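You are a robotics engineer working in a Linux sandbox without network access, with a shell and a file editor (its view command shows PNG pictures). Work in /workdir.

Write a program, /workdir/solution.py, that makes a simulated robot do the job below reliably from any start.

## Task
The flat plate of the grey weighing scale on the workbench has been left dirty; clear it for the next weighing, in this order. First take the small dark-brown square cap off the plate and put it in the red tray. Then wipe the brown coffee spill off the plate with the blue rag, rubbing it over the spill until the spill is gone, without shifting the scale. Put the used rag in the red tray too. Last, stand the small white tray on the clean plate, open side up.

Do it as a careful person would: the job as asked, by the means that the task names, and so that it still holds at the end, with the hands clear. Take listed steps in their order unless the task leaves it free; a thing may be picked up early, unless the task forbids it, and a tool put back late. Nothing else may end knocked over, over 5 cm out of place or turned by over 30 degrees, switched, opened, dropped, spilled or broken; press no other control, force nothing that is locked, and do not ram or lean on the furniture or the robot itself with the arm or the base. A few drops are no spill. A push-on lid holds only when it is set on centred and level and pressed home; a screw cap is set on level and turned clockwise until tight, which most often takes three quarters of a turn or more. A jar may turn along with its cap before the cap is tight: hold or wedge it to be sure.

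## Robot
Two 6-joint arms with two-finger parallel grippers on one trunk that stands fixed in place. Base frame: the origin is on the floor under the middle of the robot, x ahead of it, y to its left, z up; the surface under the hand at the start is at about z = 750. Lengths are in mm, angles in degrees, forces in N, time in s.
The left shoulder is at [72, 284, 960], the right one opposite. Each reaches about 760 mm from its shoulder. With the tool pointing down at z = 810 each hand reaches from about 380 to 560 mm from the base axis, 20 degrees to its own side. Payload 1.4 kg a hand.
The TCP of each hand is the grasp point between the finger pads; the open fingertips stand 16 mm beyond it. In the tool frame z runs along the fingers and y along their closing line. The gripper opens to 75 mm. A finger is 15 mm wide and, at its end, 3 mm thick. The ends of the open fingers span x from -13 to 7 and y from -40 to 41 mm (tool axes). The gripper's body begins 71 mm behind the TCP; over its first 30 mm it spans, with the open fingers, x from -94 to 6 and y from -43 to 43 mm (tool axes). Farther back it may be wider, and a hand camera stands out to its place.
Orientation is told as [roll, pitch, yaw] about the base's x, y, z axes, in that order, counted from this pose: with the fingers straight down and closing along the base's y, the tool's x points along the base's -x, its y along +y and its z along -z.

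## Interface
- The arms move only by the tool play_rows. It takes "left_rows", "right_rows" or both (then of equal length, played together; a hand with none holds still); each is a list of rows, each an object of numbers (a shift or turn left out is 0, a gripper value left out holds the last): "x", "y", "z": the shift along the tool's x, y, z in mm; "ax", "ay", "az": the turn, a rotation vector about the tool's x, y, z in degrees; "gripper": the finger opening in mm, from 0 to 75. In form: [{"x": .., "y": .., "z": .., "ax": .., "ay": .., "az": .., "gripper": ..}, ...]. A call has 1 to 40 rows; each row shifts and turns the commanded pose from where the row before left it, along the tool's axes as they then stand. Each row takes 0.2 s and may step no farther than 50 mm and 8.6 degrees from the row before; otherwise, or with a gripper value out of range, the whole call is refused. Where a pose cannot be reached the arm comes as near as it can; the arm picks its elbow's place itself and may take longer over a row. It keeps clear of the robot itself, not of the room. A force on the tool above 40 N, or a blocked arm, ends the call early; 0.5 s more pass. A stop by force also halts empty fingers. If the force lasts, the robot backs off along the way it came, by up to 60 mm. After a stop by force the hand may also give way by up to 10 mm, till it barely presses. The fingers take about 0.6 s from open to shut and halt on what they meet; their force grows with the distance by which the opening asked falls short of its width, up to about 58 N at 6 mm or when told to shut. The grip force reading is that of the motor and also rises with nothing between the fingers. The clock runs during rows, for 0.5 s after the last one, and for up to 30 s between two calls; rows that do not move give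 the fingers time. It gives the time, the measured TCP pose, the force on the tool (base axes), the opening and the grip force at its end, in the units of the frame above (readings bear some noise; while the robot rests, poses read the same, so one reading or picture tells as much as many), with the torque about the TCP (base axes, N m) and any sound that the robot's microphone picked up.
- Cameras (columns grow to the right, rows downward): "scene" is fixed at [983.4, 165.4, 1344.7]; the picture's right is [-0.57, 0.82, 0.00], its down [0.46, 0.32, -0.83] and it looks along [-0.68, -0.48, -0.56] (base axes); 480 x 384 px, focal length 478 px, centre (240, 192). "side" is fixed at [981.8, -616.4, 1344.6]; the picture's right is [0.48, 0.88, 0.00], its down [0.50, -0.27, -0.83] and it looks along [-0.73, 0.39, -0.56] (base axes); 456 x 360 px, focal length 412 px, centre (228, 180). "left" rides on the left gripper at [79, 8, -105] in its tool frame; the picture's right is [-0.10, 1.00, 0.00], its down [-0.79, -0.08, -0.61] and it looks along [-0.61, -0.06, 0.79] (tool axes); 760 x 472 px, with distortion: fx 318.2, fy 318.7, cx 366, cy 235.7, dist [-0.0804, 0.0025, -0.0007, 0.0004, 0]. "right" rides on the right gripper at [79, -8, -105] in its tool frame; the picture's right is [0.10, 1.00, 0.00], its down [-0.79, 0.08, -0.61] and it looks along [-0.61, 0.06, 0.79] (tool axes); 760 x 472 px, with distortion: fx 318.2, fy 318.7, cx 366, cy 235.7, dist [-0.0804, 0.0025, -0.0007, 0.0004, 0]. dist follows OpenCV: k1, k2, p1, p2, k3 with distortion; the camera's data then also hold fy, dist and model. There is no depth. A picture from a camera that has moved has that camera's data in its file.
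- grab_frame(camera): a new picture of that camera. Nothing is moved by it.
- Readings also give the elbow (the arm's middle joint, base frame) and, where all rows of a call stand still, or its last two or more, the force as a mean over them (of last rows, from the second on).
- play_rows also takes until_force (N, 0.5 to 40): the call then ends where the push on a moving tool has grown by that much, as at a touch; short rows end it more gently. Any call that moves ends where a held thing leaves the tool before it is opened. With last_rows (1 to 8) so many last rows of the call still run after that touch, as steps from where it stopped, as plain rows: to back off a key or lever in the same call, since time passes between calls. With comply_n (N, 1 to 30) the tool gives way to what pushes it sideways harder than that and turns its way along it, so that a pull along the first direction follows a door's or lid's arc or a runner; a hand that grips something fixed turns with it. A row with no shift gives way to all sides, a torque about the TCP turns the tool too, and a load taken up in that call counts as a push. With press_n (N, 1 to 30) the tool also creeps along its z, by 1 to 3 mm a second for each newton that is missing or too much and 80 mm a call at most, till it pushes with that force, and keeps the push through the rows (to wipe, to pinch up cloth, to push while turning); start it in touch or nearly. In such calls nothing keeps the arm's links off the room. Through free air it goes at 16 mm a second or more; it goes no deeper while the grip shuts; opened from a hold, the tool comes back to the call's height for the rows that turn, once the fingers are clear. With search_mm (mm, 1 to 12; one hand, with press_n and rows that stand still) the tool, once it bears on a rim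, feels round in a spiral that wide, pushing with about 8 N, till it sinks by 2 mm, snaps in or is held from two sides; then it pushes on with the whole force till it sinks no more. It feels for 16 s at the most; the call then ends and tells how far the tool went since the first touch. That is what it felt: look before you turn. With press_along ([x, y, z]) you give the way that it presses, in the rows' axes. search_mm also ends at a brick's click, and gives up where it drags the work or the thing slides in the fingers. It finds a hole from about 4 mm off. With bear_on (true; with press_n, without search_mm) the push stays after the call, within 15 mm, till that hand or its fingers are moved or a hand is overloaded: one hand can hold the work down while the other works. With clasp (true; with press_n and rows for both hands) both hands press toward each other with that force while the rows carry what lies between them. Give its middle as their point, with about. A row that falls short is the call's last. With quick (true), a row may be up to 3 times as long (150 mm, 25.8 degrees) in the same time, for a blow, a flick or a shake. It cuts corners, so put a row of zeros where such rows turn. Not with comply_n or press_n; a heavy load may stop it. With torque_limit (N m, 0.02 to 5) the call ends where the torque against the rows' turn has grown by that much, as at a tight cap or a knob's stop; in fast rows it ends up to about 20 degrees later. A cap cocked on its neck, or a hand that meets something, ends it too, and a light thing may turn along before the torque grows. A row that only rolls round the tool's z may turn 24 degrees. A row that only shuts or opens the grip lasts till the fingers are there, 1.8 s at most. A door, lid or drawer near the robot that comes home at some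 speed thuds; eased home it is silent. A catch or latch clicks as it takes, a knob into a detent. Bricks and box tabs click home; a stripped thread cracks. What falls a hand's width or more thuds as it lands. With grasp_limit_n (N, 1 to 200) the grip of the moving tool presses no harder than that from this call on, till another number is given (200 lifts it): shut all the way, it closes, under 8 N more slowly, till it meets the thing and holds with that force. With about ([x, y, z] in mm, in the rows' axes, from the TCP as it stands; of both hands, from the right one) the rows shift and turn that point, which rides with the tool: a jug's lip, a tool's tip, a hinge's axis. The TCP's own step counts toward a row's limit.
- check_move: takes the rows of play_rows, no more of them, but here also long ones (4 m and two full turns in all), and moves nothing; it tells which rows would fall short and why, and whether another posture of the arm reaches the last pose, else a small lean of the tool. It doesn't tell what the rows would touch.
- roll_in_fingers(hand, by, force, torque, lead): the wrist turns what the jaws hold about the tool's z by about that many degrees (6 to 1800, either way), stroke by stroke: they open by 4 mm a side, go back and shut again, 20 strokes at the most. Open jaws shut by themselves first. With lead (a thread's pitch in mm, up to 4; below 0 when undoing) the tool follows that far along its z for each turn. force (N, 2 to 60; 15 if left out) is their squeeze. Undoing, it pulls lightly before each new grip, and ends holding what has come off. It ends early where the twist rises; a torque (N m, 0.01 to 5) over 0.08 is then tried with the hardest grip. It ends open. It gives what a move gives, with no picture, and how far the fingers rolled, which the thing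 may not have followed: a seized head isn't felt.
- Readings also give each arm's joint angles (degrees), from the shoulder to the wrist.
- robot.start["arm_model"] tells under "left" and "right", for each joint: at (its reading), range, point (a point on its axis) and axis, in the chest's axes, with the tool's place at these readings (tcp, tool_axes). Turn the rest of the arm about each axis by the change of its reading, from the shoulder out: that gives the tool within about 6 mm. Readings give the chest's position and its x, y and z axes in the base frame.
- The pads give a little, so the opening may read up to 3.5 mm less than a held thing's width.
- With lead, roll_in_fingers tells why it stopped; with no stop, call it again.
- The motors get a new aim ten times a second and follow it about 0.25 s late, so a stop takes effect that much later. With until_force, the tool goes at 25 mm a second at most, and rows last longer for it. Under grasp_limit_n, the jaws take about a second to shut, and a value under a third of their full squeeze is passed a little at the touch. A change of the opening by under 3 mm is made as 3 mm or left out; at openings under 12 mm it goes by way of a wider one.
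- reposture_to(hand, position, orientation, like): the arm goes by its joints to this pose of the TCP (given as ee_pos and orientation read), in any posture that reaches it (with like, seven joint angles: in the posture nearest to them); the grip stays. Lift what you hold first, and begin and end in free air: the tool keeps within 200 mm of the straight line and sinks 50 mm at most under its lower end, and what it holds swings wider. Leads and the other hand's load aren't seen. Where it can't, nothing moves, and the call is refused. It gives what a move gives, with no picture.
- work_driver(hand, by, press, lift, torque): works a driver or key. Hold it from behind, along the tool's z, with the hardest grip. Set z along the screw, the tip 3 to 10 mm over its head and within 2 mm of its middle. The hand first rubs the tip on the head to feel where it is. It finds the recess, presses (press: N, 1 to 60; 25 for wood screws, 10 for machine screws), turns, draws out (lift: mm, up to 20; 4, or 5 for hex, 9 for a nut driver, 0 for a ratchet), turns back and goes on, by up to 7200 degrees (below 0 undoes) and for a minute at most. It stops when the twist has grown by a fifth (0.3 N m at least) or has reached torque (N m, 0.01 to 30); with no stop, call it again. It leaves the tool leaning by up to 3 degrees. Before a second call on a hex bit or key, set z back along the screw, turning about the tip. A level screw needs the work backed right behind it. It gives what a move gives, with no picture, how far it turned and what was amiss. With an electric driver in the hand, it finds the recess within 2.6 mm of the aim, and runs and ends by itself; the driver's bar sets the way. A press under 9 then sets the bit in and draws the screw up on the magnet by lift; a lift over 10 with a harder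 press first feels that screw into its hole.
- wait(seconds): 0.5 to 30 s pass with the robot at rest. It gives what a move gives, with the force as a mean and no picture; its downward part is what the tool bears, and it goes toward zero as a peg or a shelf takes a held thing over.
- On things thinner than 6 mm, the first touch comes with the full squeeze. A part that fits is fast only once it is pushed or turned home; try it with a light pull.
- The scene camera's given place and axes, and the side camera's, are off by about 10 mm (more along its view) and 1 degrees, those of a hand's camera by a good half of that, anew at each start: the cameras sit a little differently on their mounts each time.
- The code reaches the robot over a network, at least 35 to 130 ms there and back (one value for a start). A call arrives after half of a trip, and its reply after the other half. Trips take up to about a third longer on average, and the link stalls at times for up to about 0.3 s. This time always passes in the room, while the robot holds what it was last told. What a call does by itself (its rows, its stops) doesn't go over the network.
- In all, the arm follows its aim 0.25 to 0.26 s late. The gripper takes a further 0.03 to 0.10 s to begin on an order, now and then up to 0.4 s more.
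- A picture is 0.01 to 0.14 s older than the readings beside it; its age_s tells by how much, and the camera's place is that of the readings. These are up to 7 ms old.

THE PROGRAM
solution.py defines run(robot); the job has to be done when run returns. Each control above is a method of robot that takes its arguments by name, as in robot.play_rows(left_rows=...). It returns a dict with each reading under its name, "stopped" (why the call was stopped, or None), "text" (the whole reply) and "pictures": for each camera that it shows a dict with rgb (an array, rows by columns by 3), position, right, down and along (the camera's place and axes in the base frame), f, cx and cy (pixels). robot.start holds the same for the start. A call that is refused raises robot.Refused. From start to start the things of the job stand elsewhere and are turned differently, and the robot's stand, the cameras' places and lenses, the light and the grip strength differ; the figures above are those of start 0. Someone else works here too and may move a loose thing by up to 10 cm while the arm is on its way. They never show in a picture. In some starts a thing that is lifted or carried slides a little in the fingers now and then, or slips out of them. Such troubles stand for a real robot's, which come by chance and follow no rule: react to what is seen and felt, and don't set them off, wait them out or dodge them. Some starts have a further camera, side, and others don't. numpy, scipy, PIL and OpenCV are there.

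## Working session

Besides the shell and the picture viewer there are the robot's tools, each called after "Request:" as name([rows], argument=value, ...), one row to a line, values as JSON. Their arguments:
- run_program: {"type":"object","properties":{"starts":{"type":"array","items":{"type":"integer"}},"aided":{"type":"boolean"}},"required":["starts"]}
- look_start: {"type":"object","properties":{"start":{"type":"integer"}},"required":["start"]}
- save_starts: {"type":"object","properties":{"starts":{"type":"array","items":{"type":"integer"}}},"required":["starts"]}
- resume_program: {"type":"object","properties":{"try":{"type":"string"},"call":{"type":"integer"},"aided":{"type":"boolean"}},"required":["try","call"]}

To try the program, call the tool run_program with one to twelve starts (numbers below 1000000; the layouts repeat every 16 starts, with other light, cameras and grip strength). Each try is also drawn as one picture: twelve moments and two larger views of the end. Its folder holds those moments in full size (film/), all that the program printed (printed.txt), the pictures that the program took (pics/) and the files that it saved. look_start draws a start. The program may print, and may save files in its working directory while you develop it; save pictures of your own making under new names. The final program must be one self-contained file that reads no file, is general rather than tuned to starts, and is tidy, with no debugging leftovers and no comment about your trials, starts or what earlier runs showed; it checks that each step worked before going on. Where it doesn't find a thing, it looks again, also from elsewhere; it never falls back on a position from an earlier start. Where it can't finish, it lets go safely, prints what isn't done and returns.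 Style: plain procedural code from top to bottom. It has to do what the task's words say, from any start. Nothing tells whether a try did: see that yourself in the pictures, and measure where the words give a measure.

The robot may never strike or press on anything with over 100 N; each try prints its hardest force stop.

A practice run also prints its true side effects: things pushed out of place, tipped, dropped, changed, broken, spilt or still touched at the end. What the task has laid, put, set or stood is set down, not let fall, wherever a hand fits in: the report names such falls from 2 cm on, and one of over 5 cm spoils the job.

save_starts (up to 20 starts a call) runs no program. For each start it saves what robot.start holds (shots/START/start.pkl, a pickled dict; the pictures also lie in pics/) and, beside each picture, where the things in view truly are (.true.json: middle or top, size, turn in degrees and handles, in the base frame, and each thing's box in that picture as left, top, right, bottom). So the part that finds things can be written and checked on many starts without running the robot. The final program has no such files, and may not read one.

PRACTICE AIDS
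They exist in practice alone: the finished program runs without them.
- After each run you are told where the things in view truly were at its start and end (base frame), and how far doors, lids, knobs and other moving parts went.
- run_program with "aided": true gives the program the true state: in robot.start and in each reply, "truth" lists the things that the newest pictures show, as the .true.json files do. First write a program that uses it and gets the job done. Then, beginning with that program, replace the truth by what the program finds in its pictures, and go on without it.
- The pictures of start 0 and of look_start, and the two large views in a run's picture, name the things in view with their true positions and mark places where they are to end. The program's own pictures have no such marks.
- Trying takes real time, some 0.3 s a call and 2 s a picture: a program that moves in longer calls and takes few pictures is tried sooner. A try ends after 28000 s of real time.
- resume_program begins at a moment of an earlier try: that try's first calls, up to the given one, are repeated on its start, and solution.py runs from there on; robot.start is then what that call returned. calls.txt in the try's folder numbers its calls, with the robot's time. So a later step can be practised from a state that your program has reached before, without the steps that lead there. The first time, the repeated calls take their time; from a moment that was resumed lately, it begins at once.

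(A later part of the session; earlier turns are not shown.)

View /workdir/dev/t.png

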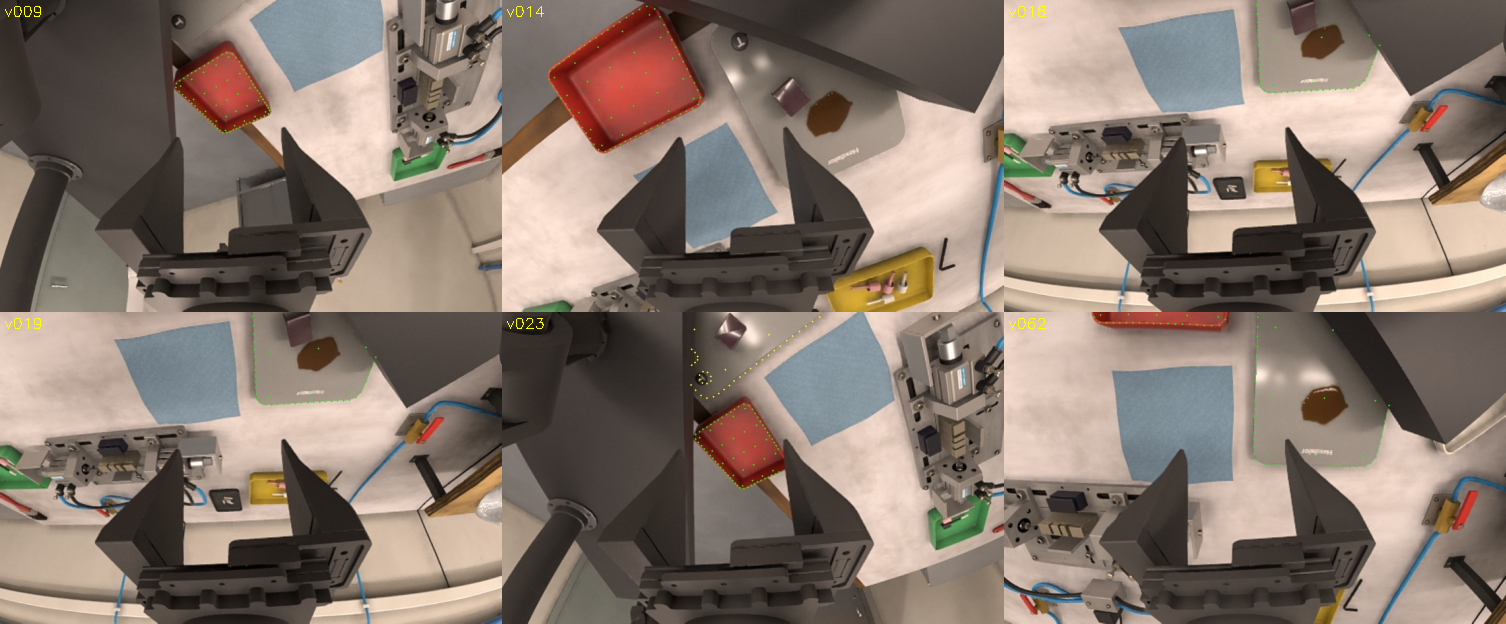

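```bash
cd /workdir && wc -l src/*.py && cat src/a_see.py
```

```text
  599 src/a_see.py
  216 src/b_move.py
  497 src/c_job.py
   75 src/z_dev.py
 1387 total
"""Clear the scale: cap into the red tray, wipe the spill, rag into the red tray, white tray onto the plate.

One arm does the job.  Its hand camera matches outlines of known size, which gives the places of the
things and the offsets of the arm's soft joints at once.  Every grasp is aimed anew from close by, and
every step is checked in a picture.  Lengths are in mm, angles in degrees, in the base frame.
"""
import re
from types import SimpleNamespace

import cv2
import numpy as np
from scipy.ndimage import gaussian_filter1d
from scipy.optimize import least_squares
from scipy.spatial.transform import Rotation

BENCH = 750.0
PLATE = BENCH + 18
TRAY_FLOOR = BENCH + 4
PAN = np.array([0.0, 18.0, 0.0])
UP = np.array([0.0, 0.0, 1.0])
DOWN = np.diag([-1.0, 1.0, -1.0])
BEAM = np.array([[-70.0, -430.0, 797.0], [170.0, 430.0, 865.0]])  # the robot's own cross beam
BULK = np.array([(-94, -43, -71), (-94, 43, -71), (6, -52, -71), (6, 52, -71), (100, -22, -90), (100, 22, -90),
                 (-45, -45, -190), (-45, 45, -190)], float)  # corners of gripper, camera and wrist, in tool axes
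FINGER = np.array([(x, y, z) for z, back, thick in ((16, -13, 3), (6, -20, 5), (-4, -28, 8), (-14, -35, 11),
                                                    (-24, -43, 15), (-34, -50, 17), (-44, -58, 20))
                   for x, y in ((7, 0), (7, thick), (-3, thick), (back, 0), (back, 3))], float)
RAG_HEIGHT = BENCH + 145  # a rag that hangs from the hand at this height clears the trays
TRIES = 6

# Length, width and height.  A thing's pose is x, y, z of its foot, two tilts and its yaw.
SIZE = {"scale": (170, 220, 18), "red tray": (150, 110, 35), "white tray": (125, 80, 20),
        "cap": (31, 27, 26), "rag": (157, 157, 2)}
SYMMETRY = {"scale": 360, "red tray": 180, "white tray": 180, "cap": 90, "rag": 90}

# Lower and upper bounds on brightness, log(red / green) and log(blue / green), and how soft they are.
COLOURS = {"grey": ((-1.2, -0.07, -0.07), (9, 0.05, 0.06), (0.3, 0.04, 0.04)),
           "white": ((-0.6, -0.04, -0.11), (9, 0.07, 0.03), (0.3, 0.04, 0.04)),
           "green": ((-1.2, -0.16, -0.15), (9, -0.045, -0.04), (0.3, 0.04, 0.04)),
           "blue": ((-1.7, -0.36, 0.04), (9, -0.105, 0.23), (0.3, 0.04, 0.04)),
           "red": ((-9, 0.5, -0.3), (9, 9, 0.25), (0.3, 0.2, 0.2)),
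           "maroon": ((-9, 0.09, 0.015), (9, 0.48, 0.3), (0.3, 0.06, 0.06))}

# The estimate: offsets of the joints, turn and shift of the camera on its mount, poses of things, shift of the arm.
JOINTS, MOUNT_TURN, MOUNT_SHIFT = slice(0, 7), slice(7, 10), slice(10, 13)
SLOT = {"scale": slice(13, 19), "red tray": slice(19, 25), "white tray": slice(25, 31)}
ARM_SHIFT = slice(31, 34)


class Setback(Exception):
    """An attempt went wrong; it may be tried again."""


class OutOfReach(Setback):
    """The arm has no way to a place."""


# ---------------------------------------------------------------- geometry

def turn(vector):
    return cv2.Rodrigues(np.radians(np.array(vector, float)))[0]


def turn_vector(axes):
    return Rotation.from_matrix(axes).as_rotvec(degrees=True)


def wrap(angle, period=360.0):
    return (angle + period / 2) % period - period / 2


def bearing(vector):
    return np.degrees(np.arctan2(vector[1], vector[0]))


def heading(angle):
    return np.array([np.cos(np.radians(angle)), np.sin(np.radians(angle)), 0.0])


def thing_axes(pose):
    return turn([pose[3], pose[4], 0]) @ turn([0, 0, pose[5]])


def to_base(pose, points):
    return np.asarray(points) @ thing_axes(pose).T + pose[:3]


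def to_thing(pose, points):
    return (np.asarray(points) - pose[:3]) @ thing_axes(pose)


def inside(name, pose, points, margin=0.0):
    """Whether the points lie over the thing, at least the margin within its outline."""
    return np.all(np.abs(to_thing(pose, points)[..., :2]) < np.array(SIZE[name][:2]) / 2 - margin, axis=-1)


def outline(length, width, radius, step, middle=(0, 0)):
    """Points round a rounded rectangle, and their outward normals."""
    points, normals = [], []
    for quarter in range(4):
        out, along = heading(90 * quarter), heading(90 * quarter + 90)
        depth, half = np.array((length, width) if quarter % 2 == 0 else (width, length)) / 2 - radius
        straight, bent = round(2 * half / step), round(np.pi / 2 * radius / step)
        for k in range(straight):
            points.append((depth + radius) * out + half * ((2 * k + 1) / straight - 1) * along)
            normals.append(out)
        for k in range(bent):
            normals.append(heading(90 * (quarter + (k + 0.5) / bent)))
            points.append(depth * out + half * along + radius * normals[-1])
    return np.array(points) + [*middle, 0], np.array(normals)


def patch(length, width, count, middle=(0, 0)):
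    """Points over a rectangle; they have no normals."""
    steps = np.linspace(-0.5, 0.5, count)
    points = np.array([[middle[0] + length * a, middle[1] + width * b, 0] for a in steps for b in steps])
    return points, 0 * points


# What is seen in the plane of each thing's top.
MARKS = {
    "scale": [("step", *outline(170, 220, 20, 10)), ("green", *outline(60, 24, 0, 6, (0, -86))),
              ("dark", *outline(18, 18, 9, 7, (55, -86))), ("grey", *patch(130, 150, 3, (0, 20)))],
    "red tray": [("red rim", *outline(147, 107, 11, 8)), ("red", *patch(130, 90, 5))],
    "white tray": [("white rim", *outline(122.5, 77.5, 11, 6)), ("white", *patch(95, 50, 4))],
    "cap": [("step", *outline(31, 27, 0, 5)), ("maroon", *outline(31, 27, 0, 5)), ("maroon", *patch(23, 19, 5))],
    "rag": [("blue", *outline(157, 157, 0, 16)), ("blue", *patch(135, 135, 6))],
}


# ---------------------------------------------------------------- pictures

def colour_planes(rgb):
    """Brightness, log(red / green) and log(blue / green) of a picture."""
    log = np.log(cv2.GaussianBlur(rgb.astype(np.float32), (0, 0), 0.7) + 10)
    return np.dstack([log.mean(axis=2), log[..., 0] - log[..., 1], log[..., 2] - log[..., 1]])


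def bench_colour(planes):
    """The colour that a picture gives to the bright, nearly grey bench."""
    grey = planes[(planes[..., 0] < 5.55) & (np.abs(planes[..., 1:]).max(axis=2) < 0.25)]
    return np.median(grey[grey[:, 0] >= np.percentile(grey[:, 0], 85)], axis=0)


def make_view(picture, tint=None):
    """A picture in colours counted from the bench's, with its camera.  Hidden pixels are NaN."""
    planes = colour_planes(picture["rgb"])
    bench = bench_colour(planes)
    if tint is not None:
        bench[1:] = tint
    planes -= bench
    planes[[0, -1]] = planes[:, [0, -1]] = np.nan
    axes = np.array([picture["right"], picture["down"], picture["along"]], float).T
    told = np.array(picture["position"], float), Rotation.from_matrix(axes).as_matrix()
    return SimpleNamespace(picture=picture, planes=planes, tint=bench[1:], told=told, eye=told)


def project(view, points):
    local = (points - view.eye[0]) @ view.eye[1]
    flat = local[..., :2] / np.maximum(local[..., 2:], 1e-3)
    squared = np.minimum((flat ** 2).sum(axis=-1, keepdims=True), 3.5)
    lens = view.picture
    k1, k2 = lens.get("dist", (0, 0))[:2]
    return flat * (1 + k1 * squared + k2 * squared ** 2) * [lens["f"], lens.get("fy", lens["f"])] + [lens["cx"], lens["cy"]]


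def sample(view, points):
    """The colours at a two-dimensional array of points; NaN where they are hidden, also behind the beam."""
    pixels = np.clip(project(view, points), -9, 9999).astype(np.float32)
    colours = cv2.remap(view.planes, pixels, None, cv2.INTER_LINEAR, borderMode=cv2.BORDER_REPLICATE)
    low, high = ((corner - view.eye[0]) / (points - view.eye[0] + 1e-6) for corner in BEAM)
    enter, leave = np.minimum(low, high).max(axis=-1), np.maximum(low, high).min(axis=-1)
    colours[np.maximum(enter, 0) < np.minimum(leave, 1)] = np.nan
    return colours


def hide(view, points, border):
    """Blank out the hull of some points."""
    hull = cv2.convexHull(np.clip(project(view, points), -3000, 3000).astype(np.int32))
    mask = cv2.fillConvexPoly(np.zeros(view.planes.shape[:2], np.uint8), hull, 1)
    view.planes[cv2.dilate(mask, np.ones((2 * border + 1,) * 2)) > 0] = np.nan


def grid(middle, span, step, z):
    steps = np.arange(-round(span / step), round(span / step) + 1) * step
    x, y = np.meshgrid(middle[0] + steps, middle[1] + steps)
    return np.dstack([x, y, np.full_like(x, z)])


def likeness(colour, planes):
    """From 0 to 1, how well the pixels match a colour."""
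    low, high, soft = np.float32(COLOURS[colour])
    return np.clip((np.minimum(planes - low, high - planes) / soft).min(axis=-1) + 0.5, 0, 1)


def edge_strength(kind, facing, deep, inner, on, outer, far):
    """How clearly five samples across an outline show an edge of that kind; from 1 on it is clear.

    A step has to be sharp, unlike a shadow; where the side wall faces the camera, it is darker than the top."""
    if kind == "step":
        across, before, after = (np.linalg.norm(change, axis=-1) for change in (inner - outer, deep - inner, outer - far))
        return (np.where(facing, (inner - outer)[..., 0], across) - 0.8 * (before + after)) / 0.1
    if kind == "dark":
        return (outer - inner)[..., 0] / 0.2
    if kind == "white rim":
        return (2 * on - inner - outer)[..., 0] / 0.16
    if kind == "red rim":
        return (2 * on - inner - outer) @ np.float32([1, 1.3, 0]) / 0.2
    return 1.5 * (likeness(kind, inner) - likeness(kind, outer)) + 0 * on[..., 0]


def search(view, name, middle, span, foot, yaws, step):
    """Slide and turn a thing's marks over the picture.  Gives the best score (at most 1) and its pose."""
    margin = int(np.hypot(*SIZE[name][:2]) / 2 / step) + 2
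    points = grid(middle, (round(span / step) + margin) * step, step, foot + SIZE[name][2])
    size = len(points) - 2 * margin
    on = sample(view, points)
    across = max(2.5, step, 1.5 * np.linalg.norm(points[margin, margin] - view.eye[0]) / view.picture["f"])
    near, far = ([cv2.warpAffine(on, np.c_[np.eye(2), -distance / step * heading(22.5 * k)[:2]], on.shape[:2],
                                 borderMode=cv2.BORDER_REPLICATE) for k in range(16)] for distance in (across, 2 * across))
    layers = []
    for kind, marks, normals in MARKS[name]:
        if normals.any():
            edges = [edge_strength(kind, (view.eye[0] - points) @ heading(22.5 * k) > 0,
                                   far[k - 8], near[k - 8], on, near[k], far[k]) for k in range(16)]
            maps = [np.clip(edges[k] - np.clip(edges[k - 4], 0, None), 0, 1) for k in range(16)]
            maps = [(np.nan_to_num(m), np.isfinite(m)) for m in maps]
            maps = [(cv2.dilate(m, np.ones((3, 3))) * 1.5 + m * 0.5 - 0.8) * seen / 1.2 for m, seen in maps]
        else:
            maps = [np.nan_to_num(2 * likeness(kind, on) - 1.5) * 2] * 16
        layers.append((marks, np.degrees(np.arctan2(normals[:, 1], normals[:, 0])), maps))
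    count = sum(len(marks) for marks, _, _ in layers)
    astray = np.linalg.norm(grid((0, 0), span, step, 0), axis=2).astype(np.float32) / span
    best_score, best_pose = -np.inf, None
    for yaw in yaws:
        total = -0.03 * count * astray
        for marks, angles, maps in layers:
            shifts = np.rint(marks @ turn([0, 0, yaw]).T / step).astype(int) + margin
            for (x, y, _), k in zip(shifts, np.rint((angles + yaw) / 22.5).astype(int) % 16):
                total += maps[k][y:y + size, x:x + size]
        row, column = np.unravel_index(total.argmax(), total.shape)
        if total[row, column] > best_score:
            best_score = total[row, column]
            best_pose = np.array([*points[row + margin, column + margin, :2], foot, 0, 0, yaw], float)
    return best_score / count, best_pose


def match_edges(view, name, pose, reach):
    """Look across a thing's outlines for the nearest edges, so many third-widths of the probe each way."""
    found = []
    for kind, marks, normals in MARKS[name]:
        if not normals.any():
            continue
        marks = marks + SIZE[name][2] * UP
        points, out = to_base(pose, marks), normals @ thing_axes(pose).T
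        probe = np.maximum(2.2, 1.6 * np.linalg.norm(points - view.eye[0], axis=1) / view.picture["f"])
        steps = np.arange(-reach - 6, reach + 7)
        line = points[:, None] + (steps * probe[:, None] / 3)[..., None] * out[:, None]
        planes = sample(view, line)
        facing = ((view.eye[0] - points) * out).sum(axis=1, keepdims=True) > 0
        strength = edge_strength(kind, facing, *(planes[:, k:k + 2 * reach + 1] for k in range(0, 13, 3)))
        seen = np.isfinite(strength[:, reach - 2:reach + 3]).all(axis=1)
        strength = gaussian_filter1d(np.nan_to_num(strength), 1.3, axis=1)
        best = np.argmax(np.arcsinh(strength) * np.exp(-0.5 * (steps[6:-6] / reach) ** 2), axis=1)
        rows = np.arange(len(best))
        good = seen & (strength[rows, best] > 0.35) & (best > 0) & (best < 2 * reach)
        found.append((marks, normals, (line[rows, best + 6] - view.eye[0]) @ view.eye[1], probe, seen, good))
    return SimpleNamespace(**dict(zip(("marks", "normals", "rays", "probe", "seen", "good"),
                                      map(np.concatenate, zip(*found)))))


def edge_misfit(edges, eye, pose):
    """How far the matched edges lie from the outlines, in units of their uncertainty."""
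    origin, rays = to_thing(pose, eye[0]), edges.rays @ eye[1].T @ thing_axes(pose)
    hits = origin + rays * ((edges.marks[:, 2] - origin[2]) / rays[:, 2])[:, None]
    return (((hits - edges.marks) * edges.normals).sum(axis=1) / (0.45 * edges.probe))[edges.good]


def find_fingertips(rgb, hand):
    """The pixels of the two open fingertips, each as a dark wedge with a blunt end, and how clear they are."""
    light = np.log(cv2.GaussianBlur(rgb.astype(np.float32), (0, 0), 0.7).mean(axis=2) + 40)
    wedge = np.array([(-3 - 0.05 * k, k, -1, 0) for k in range(2, 30, 3)]
                     + [(3 + 0.78 * k, k, 0.79, -0.61) for k in range(1, 23, 2)]
                     + [(k, 0, 0, -1) for k in np.linspace(-2, 2, 6)])
    tips, scores = [], []
    for side in (-1, 1):
        middle = np.array([366 + 85 * side, 200])
        axes = turn([0, 0, 5.6 if hand == "right" else -5.6])[:2, :2] * [side, 1]
        total = 0
        for point, normal in zip(wedge[:, :2], wedge[:, 2:]):
            outer, inner = (cv2.getRectSubPix(light, (91, 91), (middle + axes @ (point + d * normal)).tolist())
                            for d in (1.5, -1.5))
            total = total + np.tanh((outer - inner) / 0.6) / len(wedge)
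        total = cv2.resize(total, None, fx=4, fy=4, interpolation=cv2.INTER_CUBIC)
        _, score, _, peak = cv2.minMaxLoc(total)
        tips.append(middle + (np.array(peak) + 0.5) / 4 - 45.5)
        scores.append(score)
    return np.array(tips), min(scores)


# ---------------------------------------------------------------- the estimate of arm and things

def read_pose(s):
    axes = Rotation.from_euler("xyz", s.reading[s.hand + "_orientation"], degrees=True).as_matrix() @ DOWN
    return np.array(s.reading[s.hand + "_ee_pos"], float), axes


def arm_chain(s, angles):
    """The rigid motion of the hand from the model's posture to these joint angles."""
    shift, axes = np.array(s.reading["chest position"], float), np.eye(3)
    for axis, point, at, angle in zip(s.arm["axis"], s.arm["point"], s.arm["at"], angles):
        joint = turn(np.multiply(axis, angle - at))
        shift, axes = shift + axes @ (point - joint @ point), axes @ joint
    return shift, axes


def hand_pose(s, state=None):
    """Where the hand truly is: its reading, moved by the offsets of the joints."""
    angles, state = np.array(s.reading[s.hand + "_joint angles"], float), s.state if state is None else state
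    shift, axes = arm_chain(s, angles)
    true_shift, true_axes = arm_chain(s, angles + state[JOINTS])
    position, tool = read_pose(s)
    error = true_axes @ axes.T
    return true_shift + error @ (position - shift) + state[ARM_SHIFT], error @ tool


def camera_pose(s, view, state):
    """Where the hand camera truly is."""
    (read_position, read_axes), (position, axes) = read_pose(s), hand_pose(s, state)
    mount = axes @ turn(state[MOUNT_TURN]) @ read_axes.T
    return position + axes @ state[MOUNT_SHIFT] + mount @ (view.told[0] - read_position), mount @ view.told[1]


def update(s, guess, misfit):
    """The state and covariance that best fit both the estimate so far and a new measurement."""
    weight = np.linalg.inv(np.linalg.cholesky(s.covariance))
    fit = least_squares(lambda x: np.r_[np.arcsinh(misfit(guess + x)), weight @ (guess + x - s.state)],
                        np.zeros(len(guess)), method="lm", max_nfev=400)
    return guess + fit.x, np.linalg.inv(fit.jac.T @ fit.jac)


def loosen(s, part, spread):
    s.covariance[part, part] += np.diag(np.square(spread))


def hide_fingers(s, view):
    position, axes = hand_pose(s)
    half = s.reading[s.hand + "_finger_gap"] / 2
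    finger = np.array([(7, 0, 17), (7, 3, 17), (-13, 0, 16), (-35, 0, -60), (7, 0, -71), (7, 22, -71), (7, 20, -45)])
    for side in (-1, 1):
        hide(view, ((finger + [0, half, 0]) * [1, side, 1]) @ axes.T + position, 4)
    body = np.array([(x, y, z) for x in (-20, 8) for y in (-62, 62) for z in (-65, -110)])
    hide(view, body @ axes.T + position, 4)


def hide_held_rag(s):
    """A used rag is not blue all over, so blank out all the room in which it hangs."""
    if s.held == "rag":
        position, axes = hand_pose(s)
        strip = np.array([(x, y, 16) for x in (-50, 55) for y in (-40, 40)]) @ axes.T + position
        hide(s.view, np.r_[strip, strip - 100 * UP], 0)


def fit_things(s, view, guess, names):
    """Refine camera and things together.  Gives state, covariance and the share of each outline that fits."""
    for reach in (9, 6, 4):
        edges = {name: match_edges(view, name, guess[SLOT[name]], reach) for name in names}

        def misfit(state):
            eye = camera_pose(s, view, state)
            return np.concatenate([edge_misfit(edges[name], eye, state[SLOT[name]]) for name in names]
                                  + [(hand_pose(s, state)[0] - read_pose(s)[0]) / 20])

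        guess, covariance = update(s, guess, misfit)
        view.eye = camera_pose(s, view, guess)
    fitting = {name: np.sum(np.abs(edge_misfit(edges[name], view.eye, guess[SLOT[name]])) < 1) for name in names}
    return guess, covariance, {name: (fitting[name] / len(e.seen), e.seen.mean()) for name, e in edges.items()}


def start_estimate(s, hand):
    """Begin with an arm: its hand may be tilted by several degrees, but lies near its reading."""
    s.hand, s.arm = hand, s.robot.start["arm_model"][hand]
    (position, s.commanded), s.angles = read_pose(s), np.array(s.reading[hand + "_joint angles"], float)
    s.places, s.tint, s.held, s.load = {}, None, None, None
    s.state = np.zeros(34)
    s.covariance = np.diag(np.square([2, 3, 0.01, 4, 5, 3, 2.5] + [0.6] * 3 + [7] * 3 + [1] * 18 + [25] * 3))
    s.state, s.covariance = update(s, s.state, lambda state: (hand_pose(s, state)[0] - position) / 7)


def set_thing(s, name, pose, level=True):
    """Start afresh with a thing's pose; its height and tilt are left open unless it stands level."""
    part = SLOT[name]
    s.state[part] = pose
    s.covariance[part, :] = s.covariance[:, part] = 0
    loosen(s, part, [60, 60, 0.3, 0.2, 0.2, 20] if level else [60, 60, 10, 8, 8, 20])


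def take_view(s):
    """A new picture from the working hand.  The joints' offsets drift as the joints turn."""
    angles = np.array(s.reading[s.hand + "_joint angles"], float)
    loosen(s, JOINTS, np.minimum(0.1 + 0.1 * np.sqrt(np.abs(angles - s.angles)), 0.6))
    s.angles = angles
    view = s.view = make_view(s.robot.grab_frame(camera=s.hand)["pictures"][s.hand], s.tint)
    view.eye, (position, axes) = camera_pose(s, view, s.state), hand_pose(s)
    view.mount = (view.eye[0] - position) @ axes, axes.T @ view.eye[1]
    hide_fingers(s, view)
    view.with_rag = view.planes.copy()
    blue = (np.nan_to_num(likeness("blue", view.planes)) > 0.5).astype(np.uint8)
    view.planes[cv2.dilate(cv2.erode(blue, np.ones((7, 7))), np.ones((13, 13))) > 0] = np.nan
    return view


def seat_camera(s, view, rgb):
    """Learn how the camera sits on the hand from where it sees the open fingertips."""
    pixels, score = find_fingertips(rgb, s.hand)

    def misfit(state):
        position, axes = hand_pose(s, state)
        view.eye = camera_pose(s, view, state)
        return (project(view, np.array([(6, -39, 15.5), (6, 39, 15.5)]) @ axes.T + position) - pixels).ravel() / 1.5

    if score > 0.5:
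        s.state, s.covariance = update(s, s.state, misfit)
    return score > 0.5


def lock_on(s, spot):
    """Find the red tray near a spot while the hand's true tilt is still unknown by several degrees."""
    name, view, trials, fits = "red tray", s.view, [], []
    for pitch in np.arange(-9, 10, 3):
        for roll in np.arange(-6, 7, 3):
            guess = s.state.copy()
            guess[MOUNT_TURN] += [roll, pitch, 0]
            view.eye = camera_pose(s, view, guess)
            score, guess[SLOT[name]] = search(view, name, spot, 180, BENCH, np.arange(0, 180, 6), 4)
            trials.append((score, guess))
    for score, guess in sorted(trials, key=lambda trial: -trial[0])[:4]:
        set_thing(s, name, guess[SLOT[name]])
        view.eye = camera_pose(s, view, guess)
        fits.append(fit_things(s, view, guess, [name]))
        note("lock", score, guess[MOUNT_TURN], guess[SLOT[name]], fits[-1][2], fits[-1][0][:7])  #DEV
    state, covariance, shares = max(fits, key=lambda fit: fit[2][name][0])
    if shares[name][0] > 0.7:
        s.state, s.covariance, s.tint = state, covariance, view.tint
        s.places[name] = state[SLOT[name]].copy()
    return shares[name][0], state[SLOT[name]][:3]


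def visible_share(view, points):
    return np.isfinite(sample(view, points[None])[0, :, 0]).mean()


def marks_of(name, pose):
    return to_base(pose, np.concatenate([marks for _, marks, _ in MARKS[name]]) + SIZE[name][2] * UP)


def ground(s, points, margin=0.0):
    """The height of the bench, the scale or the trays under some points."""
    height = np.full(len(points), BENCH)
    for name in SLOT.keys() & s.places.keys():
        pose = s.places[name]
        over = inside(name, pose, points, -margin)
        if name != "scale":
            height[over] = np.maximum(height[over], pose[2] + 3)
            over &= ~inside(name, pose, points, margin + 3)
        height[over] = np.maximum(height[over], pose[2] + SIZE[name][2])
    return height


def search_thing(s, view, name, wanted):
    """Where the picture shows the scale or a tray, and whether that is a new place; None if it doesn't."""
    last, score, pose = s.places.get(name), -1, None
    if last is not None:
        score, pose = search(view, name, last, 20, last[2], last[5] + np.arange(-6, 7, 2), 2)
        pose[3:5] = last[3:5]
        seen = visible_share(view, marks_of(name, last))
        if seen < 0.15 or score < (0 if name == "scale" else 0.3 * seen):
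            pose = None
    best = None if pose is None else (pose, False)
    if wanted:
        middle, span = (s.middle, 340) if last is None else (last, 150)
        for foot in (BENCH, PLATE) if name == "white tray" else (BENCH,):
            wide_score, pose = search(view, name, middle, span, foot, np.arange(0, SYMMETRY[name], 3), 2.5)
            least = max(0.25, 0.6 * visible_share(view, marks_of(name, pose))) if name == "scale" else 0.45
            fitting = name != "white tray" or inside("scale", s.places["scale"], pose[:3]) == (foot == PLATE)
            note("   wide", name, round(float(wide_score), 2), round(least, 2), pose)  #DEV
            if fitting and wide_score > max(least, score + 0.1):
                score, best = wide_score - 0.1, (pose, True)
    note("   search", name, round(float(score), 2), best)  #DEV
    return best


def look(s, *wanted):
    """Take a picture and bring the estimate up to date.  Gives the names of the things that it shows."""
    view = take_view(s)
    dev_keep(s, wanted)  #DEV
    for name in s.places.keys() & {"red tray", "white tray"}:
        loosen(s, SLOT[name], [3, 3, 0, 0, 0, 1.5])
    found = {name: search_thing(s, view, name, name in wanted) for name in SLOT if name != s.held}
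    found = {name: result for name, result in found.items() if result}
    before = s.state, s.covariance
    while found:
        s.state, s.covariance = before[0].copy(), before[1].copy()
        guess = s.state.copy()
        for name, (pose, new) in found.items():
            guess[SLOT[name]] = pose
            if new:
                set_thing(s, name, pose, name != "white tray" or stands_level(s, pose))
        view.eye = camera_pose(s, view, guess)
        state, covariance, shares = fit_things(s, view, guess, found)
        note("   fit", {n: np.round(v, 2) for n, v in shares.items()})  #DEV
        doubtful = [name for name, (fitting, seen) in shares.items() if fitting < max(0.12, 0.5 * seen)]
        if not doubtful:
            s.state, s.covariance = state, covariance
            s.places.update({name: state[SLOT[name]].copy() for name in SLOT if name in found or name in s.places})
            break
        del found[min(doubtful, key=lambda name: shares[name][0])]
    else:
        s.state, s.covariance = before
    view.eye = camera_pose(s, view, s.state)
    dev_look(s, found)  #DEV
    return set(found)


def stands_level(s, pose):
    """Whether the white tray is wholly on the scale or wholly off it."""
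    on_scale = inside("scale", s.places["scale"], to_base(pose, outline(105, 60, 0, 15)[0]))
    return on_scale.all() or not on_scale.any()


def see_cap(s):
    """The cap's pose in the newest picture, on whatever it stands; None if it isn't there.

    Its sides look like its top, so its outline is matched a little lower down."""
    middle, best_score, best = s.places.get("cap", s.guesses.get("cap", s.places["scale"])), 0.2, None
    for foot in (PLATE, BENCH + 2):
        score, pose = search(s.view, "cap", middle, 200, foot - 5, np.arange(0, 180, 15), 2)
        note("   cap", round(float(score), 2), pose)  #DEV
        below = ground(s, pose[None, :3])[0]
        if abs(below - foot) < 9 and score > best_score:
            best_score, best = score, search(s.view, "cap", pose, 8, below - 5, np.arange(0, 180, 4), 0.75)[1]
            best[2] = below
    return best


def largest_patch(mask):
    count, labels, stats, _ = cv2.connectedComponentsWithStats(mask.astype(np.uint8))
    return labels == (1 + np.argmax(stats[1:, cv2.CC_STAT_AREA]) if count > 1 else -1)


def blue_patch(s, middle, span, z):
    """The points of the largest blue patch that the newest picture shows at a height."""
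    points = grid(middle, span, 2, z)
    colours = sample(SimpleNamespace(**{**vars(s.view), "planes": s.view.with_rag}), points)
    return points[largest_patch(cv2.GaussianBlur(np.nan_to_num(likeness("blue", colours)), (0, 0), 1.5) > 0.5)]


def see_rag(s):
    """The rag's pose in the newest picture, flat or crumpled; None if it isn't there."""
    last = s.places.get("rag")
    blue = blue_patch(s, *((s.guesses.get("rag", s.middle), 300) if last is None else (last, 230)), BENCH + 10)
    if len(blue) < 400:
        return None
    view = SimpleNamespace(**{**vars(s.view), "planes": s.view.with_rag})
    score, pose = search(view, "rag", blue.mean(axis=0), 80, BENCH, np.arange(0, 90, 3), 2)
    seen = visible_share(view, marks_of("rag", pose))
    note("   rag", len(blue), round(float(score), 2), round(seen, 2), pose)  #DEV
    if score > max(0.25 if last is None else 0.12, 0.45 * seen):
        return pose
    if last is not None and np.sum(np.linalg.norm(blue[:, :2] - last[:2], axis=1) < 25) > 200:
        return last
    along = np.linalg.svd(blue - blue.mean(axis=0), full_matrices=False)[2][0]
    return np.r_[blue.mean(axis=0)[:2], ground(s, blue.mean(axis=0)[None])[0], 0, 0, bearing(along)]


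def locate(s, name):
    """Look for a thing from where the hand is.  Gives its pose, or None."""
    if name in SLOT:
        return s.places[name] if name in look(s, name) else None
    look(s)
    pose = see_cap(s) if name == "cap" else see_rag(s)
    if pose is not None:
        s.places[name] = pose
    dev_thing(s, name, pose)  #DEV
    return pose


def see_brown(s, points):
    """How much browner than the plate a square grid of its points is; NaN where they can't be judged."""
    points = to_base(s.places["scale"], points)
    colours = sample(s.view, points)
    glare = cv2.remap(s.view.picture["rgb"], project(s.view, points).astype(np.float32), None, cv2.INTER_LINEAR)
    seen = np.isfinite(colours[..., 0]) & (glare.max(axis=2) < 245)
    if seen.mean() < 0.15:
        return np.full(seen.shape, np.nan)
    brown = colours[..., 1] - colours[..., 2]
    brown = np.where(seen, np.clip(brown - np.median(brown[seen]), -0.1, 0.1), 0)
    dev_spill(s, cv2.GaussianBlur(brown, (0, 0), 2.5), seen)  #DEV
    return np.where(seen, cv2.GaussianBlur(brown, (0, 0), 2.5), np.nan)
```

```bash
cd /workdir && cat src/b_move.py
```

```text
# ---------------------------------------------------------------- planning

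def grip_axes(yaw, lean):
    """The hand pointing down, leaning about its closing line (above 0: fingers toward the camera's side)."""
    return turn([0, 0, yaw]) @ turn([0, lean, 0]) @ DOWN


def tips_at(point, axes, depth):
    """The hand pose that has the middle of the fingers, so far from their ends, at a point."""
    return point - axes @ [-3, 0, 16 - depth], axes


def shifted(pose, shift):
    return pose[0] + shift, pose[1]


def backed(pose, distance):
    return shifted(pose, -distance * pose[1][:, 2])


def shoulder(s):
    return np.array(s.reading["chest position"]) + np.multiply(s.arm["point"][0], [1, 1, 0])


def polar(s, pose):
    """A hand pose as distance and bearing from the shoulder, height, twist of the wrist, and lean."""
    offset, yaw = pose[0] - shoulder(s), bearing(pose[1][:, 1]) - 90
    lean = turn_vector(turn([0, 0, -yaw]) @ pose[1] @ DOWN)
    return np.r_[np.hypot(*offset[:2]), bearing(offset), offset[2], wrap(yaw - bearing(offset)), lean]


def arc(s, start, goal, bulge, hump):
    """Hand poses on an arc round the shoulder, bowed outward and upward."""
    start, goal = polar(s, start), polar(s, goal)
    change = np.abs(goal - start)
    length = np.linalg.norm([change[0], np.radians(change[1]) * start[0], change[2]]) + bulge + hump
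    poses = []
    for t in np.linspace(0, 1, 2 + min(int(max(length / 35, change[3] / 15, change[4:].max() / 8)), 17))[1:]:
        radius, azimuth, height, twist, *lean = start + t * (goal - start)
        bow = np.sin(np.pi * t)
        poses.append((shoulder(s) + (radius + bulge * bow) * heading(azimuth) + (height + hump * bow) * UP,
                      turn([0, 0, azimuth + twist]) @ turn(lean) @ DOWN))
    return poses


def as_read(s, poses):
    """What the arm would read at these true poses."""
    (position, axes), (read_position, read_axes) = hand_pose(s), read_pose(s)
    return [(p + read_position - position, read_axes @ axes.T @ a) for p, a in poses]


def strain(s, pose):
    """A cost for coming near the end of the arm's reach, the wrist's stops, the shoulder or unknown ground."""
    position, axes = pose
    wrist = position - axes @ [45, 0, 166] - shoulder(s)
    slope = np.arctan2(axes[2, 2], axes[:, 2] @ heading(bearing(wrist)))
    out, up = np.hypot(*wrist[:2]) - 20 - 74 * np.cos(slope), wrist[2] - 74 * np.sin(slope)
    stretch = np.hypot(out, up)
    forearm = np.arctan2(up, out) - np.arccos(np.clip((stretch ** 2 - 6192) / (504 * stretch), -1, 1))
    bulk = (BULK @ axes.T + position - shoulder(s))[:, :2]
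    lines = [place[:2] - shoulder(s)[:2] for place in (s.middle, s.places.get("red tray", s.middle))]
    astray = np.min([np.linalg.norm(bulk - np.clip(bulk @ line / (line @ line), 0, 1)[:, None] * line, axis=1)
                     for line in lines], axis=0)
    excess = [(stretch - 480) / 12, (np.degrees(forearm - slope) - 88) / 4, (abs(polar(s, pose)[3]) - 95) / 7,
              (100 - np.linalg.norm(bulk, axis=1).min()) / 15, (astray.max() - 210) / 30]
    return np.sum(np.maximum(excess, 0) ** 2)


def clearance(s, pose, gap):
    """The least height of the hand over bench, scale and trays; below 0 also when it is in the beam."""
    finger = FINGER + [0, gap / 2, 0]
    points = np.concatenate([finger, finger * [1, -1, 1], BULK]) @ pose[1].T + pose[0]
    return -99 if in_beam(points) else np.min(points[:, 2] - ground(s, points, 5))


def in_beam(points):
    return np.all((points > BEAM[0]) & (points < BEAM[1]), axis=1).any()


def load_clear(s, pose):
    if s.load is None:
        return True
    points = s.load @ pose[1].T + pose[0]
    return not in_beam(points) and np.min(points[:, 2] - ground(s, points, 5)) > 5


def rows_through(start, poses, step, angle):
    """Rows that lead the hand from one pose through some others."""
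    (position, axes), rows = start, []
    for goal, goal_axes in poses:
        spin = turn_vector(axes.T @ goal_axes)
        count = 1 + int(max(np.linalg.norm(goal - position) / step, np.linalg.norm(spin) / angle))
        for _ in range(count):
            row = np.r_[(goal - position) @ axes, spin] / count
            rows.append(dict(zip(("x", "y", "z", "ax", "ay", "az"), row.tolist())))
            axes = axes @ turn(spin / count)
        position = goal
    return rows


def route(s, poses, room):
    """A free way to the first of some poses, if the arm can go through them all with room to spare."""
    start, gap = hand_pose(s), s.reading[s.hand + "_finger_gap"]
    nudges = [shifted(pose, room * heading(angle)) for pose in poses[1:3] for angle in (180, 90, -90, 0)]
    for bulge, hump in ((0, 0), (60, 0), (0, 40), (120, 0), (70, 40), (180, 0)):
        way = arc(s, start, poses[0], bulge, hump)
        if not all(clearance(s, pose, gap) > 8 and load_clear(s, pose) for pose in way[:-1]):
            continue
        rows = rows_through((read_pose(s)[0], s.commanded), as_read(s, way + poses[1:]) + poses[:2] + nudges, 999, 999)
        answer = s.robot.check_move(**{s.hand + "_rows": rows})["text"]
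        note("      check", bulge, hump, len(way), len(rows), answer[:150])  #DEV
        if "fall short" not in answer:
            return way
        if int(re.search(r"\d+", answer).group()) >= len(way):
            break
    return None


def plan(s, options):
    """Of some options, each a cost and a list of hand poses, the cheapest that works, and the way there."""
    ranked = sorted(options, key=lambda option: option[0] + max(strain(s, pose) for pose in as_read(s, option[1])))
    for room in (12, 0):
        for cost, poses in ranked[:16]:
            note("    option", round(float(cost), 2), round(float(max(strain(s, p) for p in as_read(s, poses))), 2), poses[-1][0], polar(s, poses[-1]))  #DEV
            way = route(s, poses, room)
            if way:
                return way, poses
        if all(len(poses) == 1 for _, poses in ranked):
            break
    raise OutOfReach("no way to reach the place")


# ---------------------------------------------------------------- moving

def move(s, poses=(), step=25, rest=0, gap=None, **options):
    """Lead the hand through some true poses, allowing for how far it lies off its command; then rest for some rows."""
    position, axes = hand_pose(s)
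    poses = [(p, s.commanded @ axes.T @ a) for p, a in poses]
    rows = rows_through((position, s.commanded), poses, step, 7) + [{} for _ in range(rest)]
    if gap is not None:
        rows[0]["gripper"] = gap
    for first in range(0, len(rows), 40):
        s.reading = s.robot.play_rows(**{s.hand + "_rows": rows[first:first + 40]}, **options)
        dev_move(s, poses, options)  #DEV
        if s.reading["stopped"]:
            s.commanded = read_pose(s)[1]
            raise Setback(s.reading["stopped"])
    if poses:
        s.commanded = poses[-1][1]


def settle(s, pose, within=2.0):
    """Go to a pose close by and work off the joints' friction."""
    for _ in range(5):
        position, axes = hand_pose(s)
        if np.linalg.norm(position - pose[0]) < within and np.linalg.norm(turn_vector(axes.T @ pose[1])) < within:
            return
        move(s, [pose], step=15)


def follow(s, way):
    stride = 4 if s.load is None else 2
    for first in range(0, len(way), stride):
        move(s, way[first:first + stride])
    settle(s, way[-1], 5)


def grip(s, gap, force=200):
    move(s, rest=1, gap=gap, grasp_limit_n=force)
    return s.reading[s.hand + "_finger_gap"]


def pressing(s, force):
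    return {"press_n": force, "press_along": (-UP @ read_pose(s)[1]).tolist()}


def touch_down(s, force):
    """Sink until the hand, or what it holds, bears on something."""
    for _ in range(8):
        height = hand_pose(s)[0][2]
        move(s, rest=6, **pressing(s, force))
        if height - hand_pose(s)[0][2] < 6:
            return


def view_from(s, points, lowest=890):
    """Take the hand to where its camera sees some points well, if there is such a place."""
    middle, here, options = points.mean(axis=0), hand_pose(s), []
    for twist in (-100, -70, -35, 0, 35, 70, 100):
        yaw = bearing(middle - shoulder(s)) + twist
        for lean in (-20, 0, 15):
            axes = grip_axes(yaw, lean)
            for ahead in (-120, -70, -20, 30):
                for aside in (-150, -100, -50, 0, 50, 100, 150):
                    for height in (lowest, lowest + 40, lowest + 80):
                        position = np.r_[(middle + ahead * heading(yaw) + aside * heading(yaw + 90))[:2], height]
                        eye = position + axes @ s.view.mount[0], axes @ s.view.mount[1]
                        share = visible_share(SimpleNamespace(**{**vars(s.view), "eye": eye}), points)
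                        distance = np.linalg.norm(eye[0] - middle)
                        cost = (-12 * share + distance ** 2 / (eye[0][2] - middle[2]) / 200
                                + np.linalg.norm(position - here[0]) / 400 + abs(twist) / 200)
                        if share > 0.25 and abs(polar(s, (position, axes))[1]) < 115:
                            options.append((cost, [(position, axes)]))
    options = sorted(options, key=lambda option: option[0])[:500]
    try:
        follow(s, plan(s, [option for option in options if clearance(s, option[1][0], 75) > 20])[0])
    except OutOfReach:
        return False
    return True


def disc(middle, radius):
    """Points over a disc at the height of the plate."""
    return np.array([[*middle[:2], PLATE] + r * radius * heading(a) for r in (0.5, 1) for a in range(0, 360, 20)])
```

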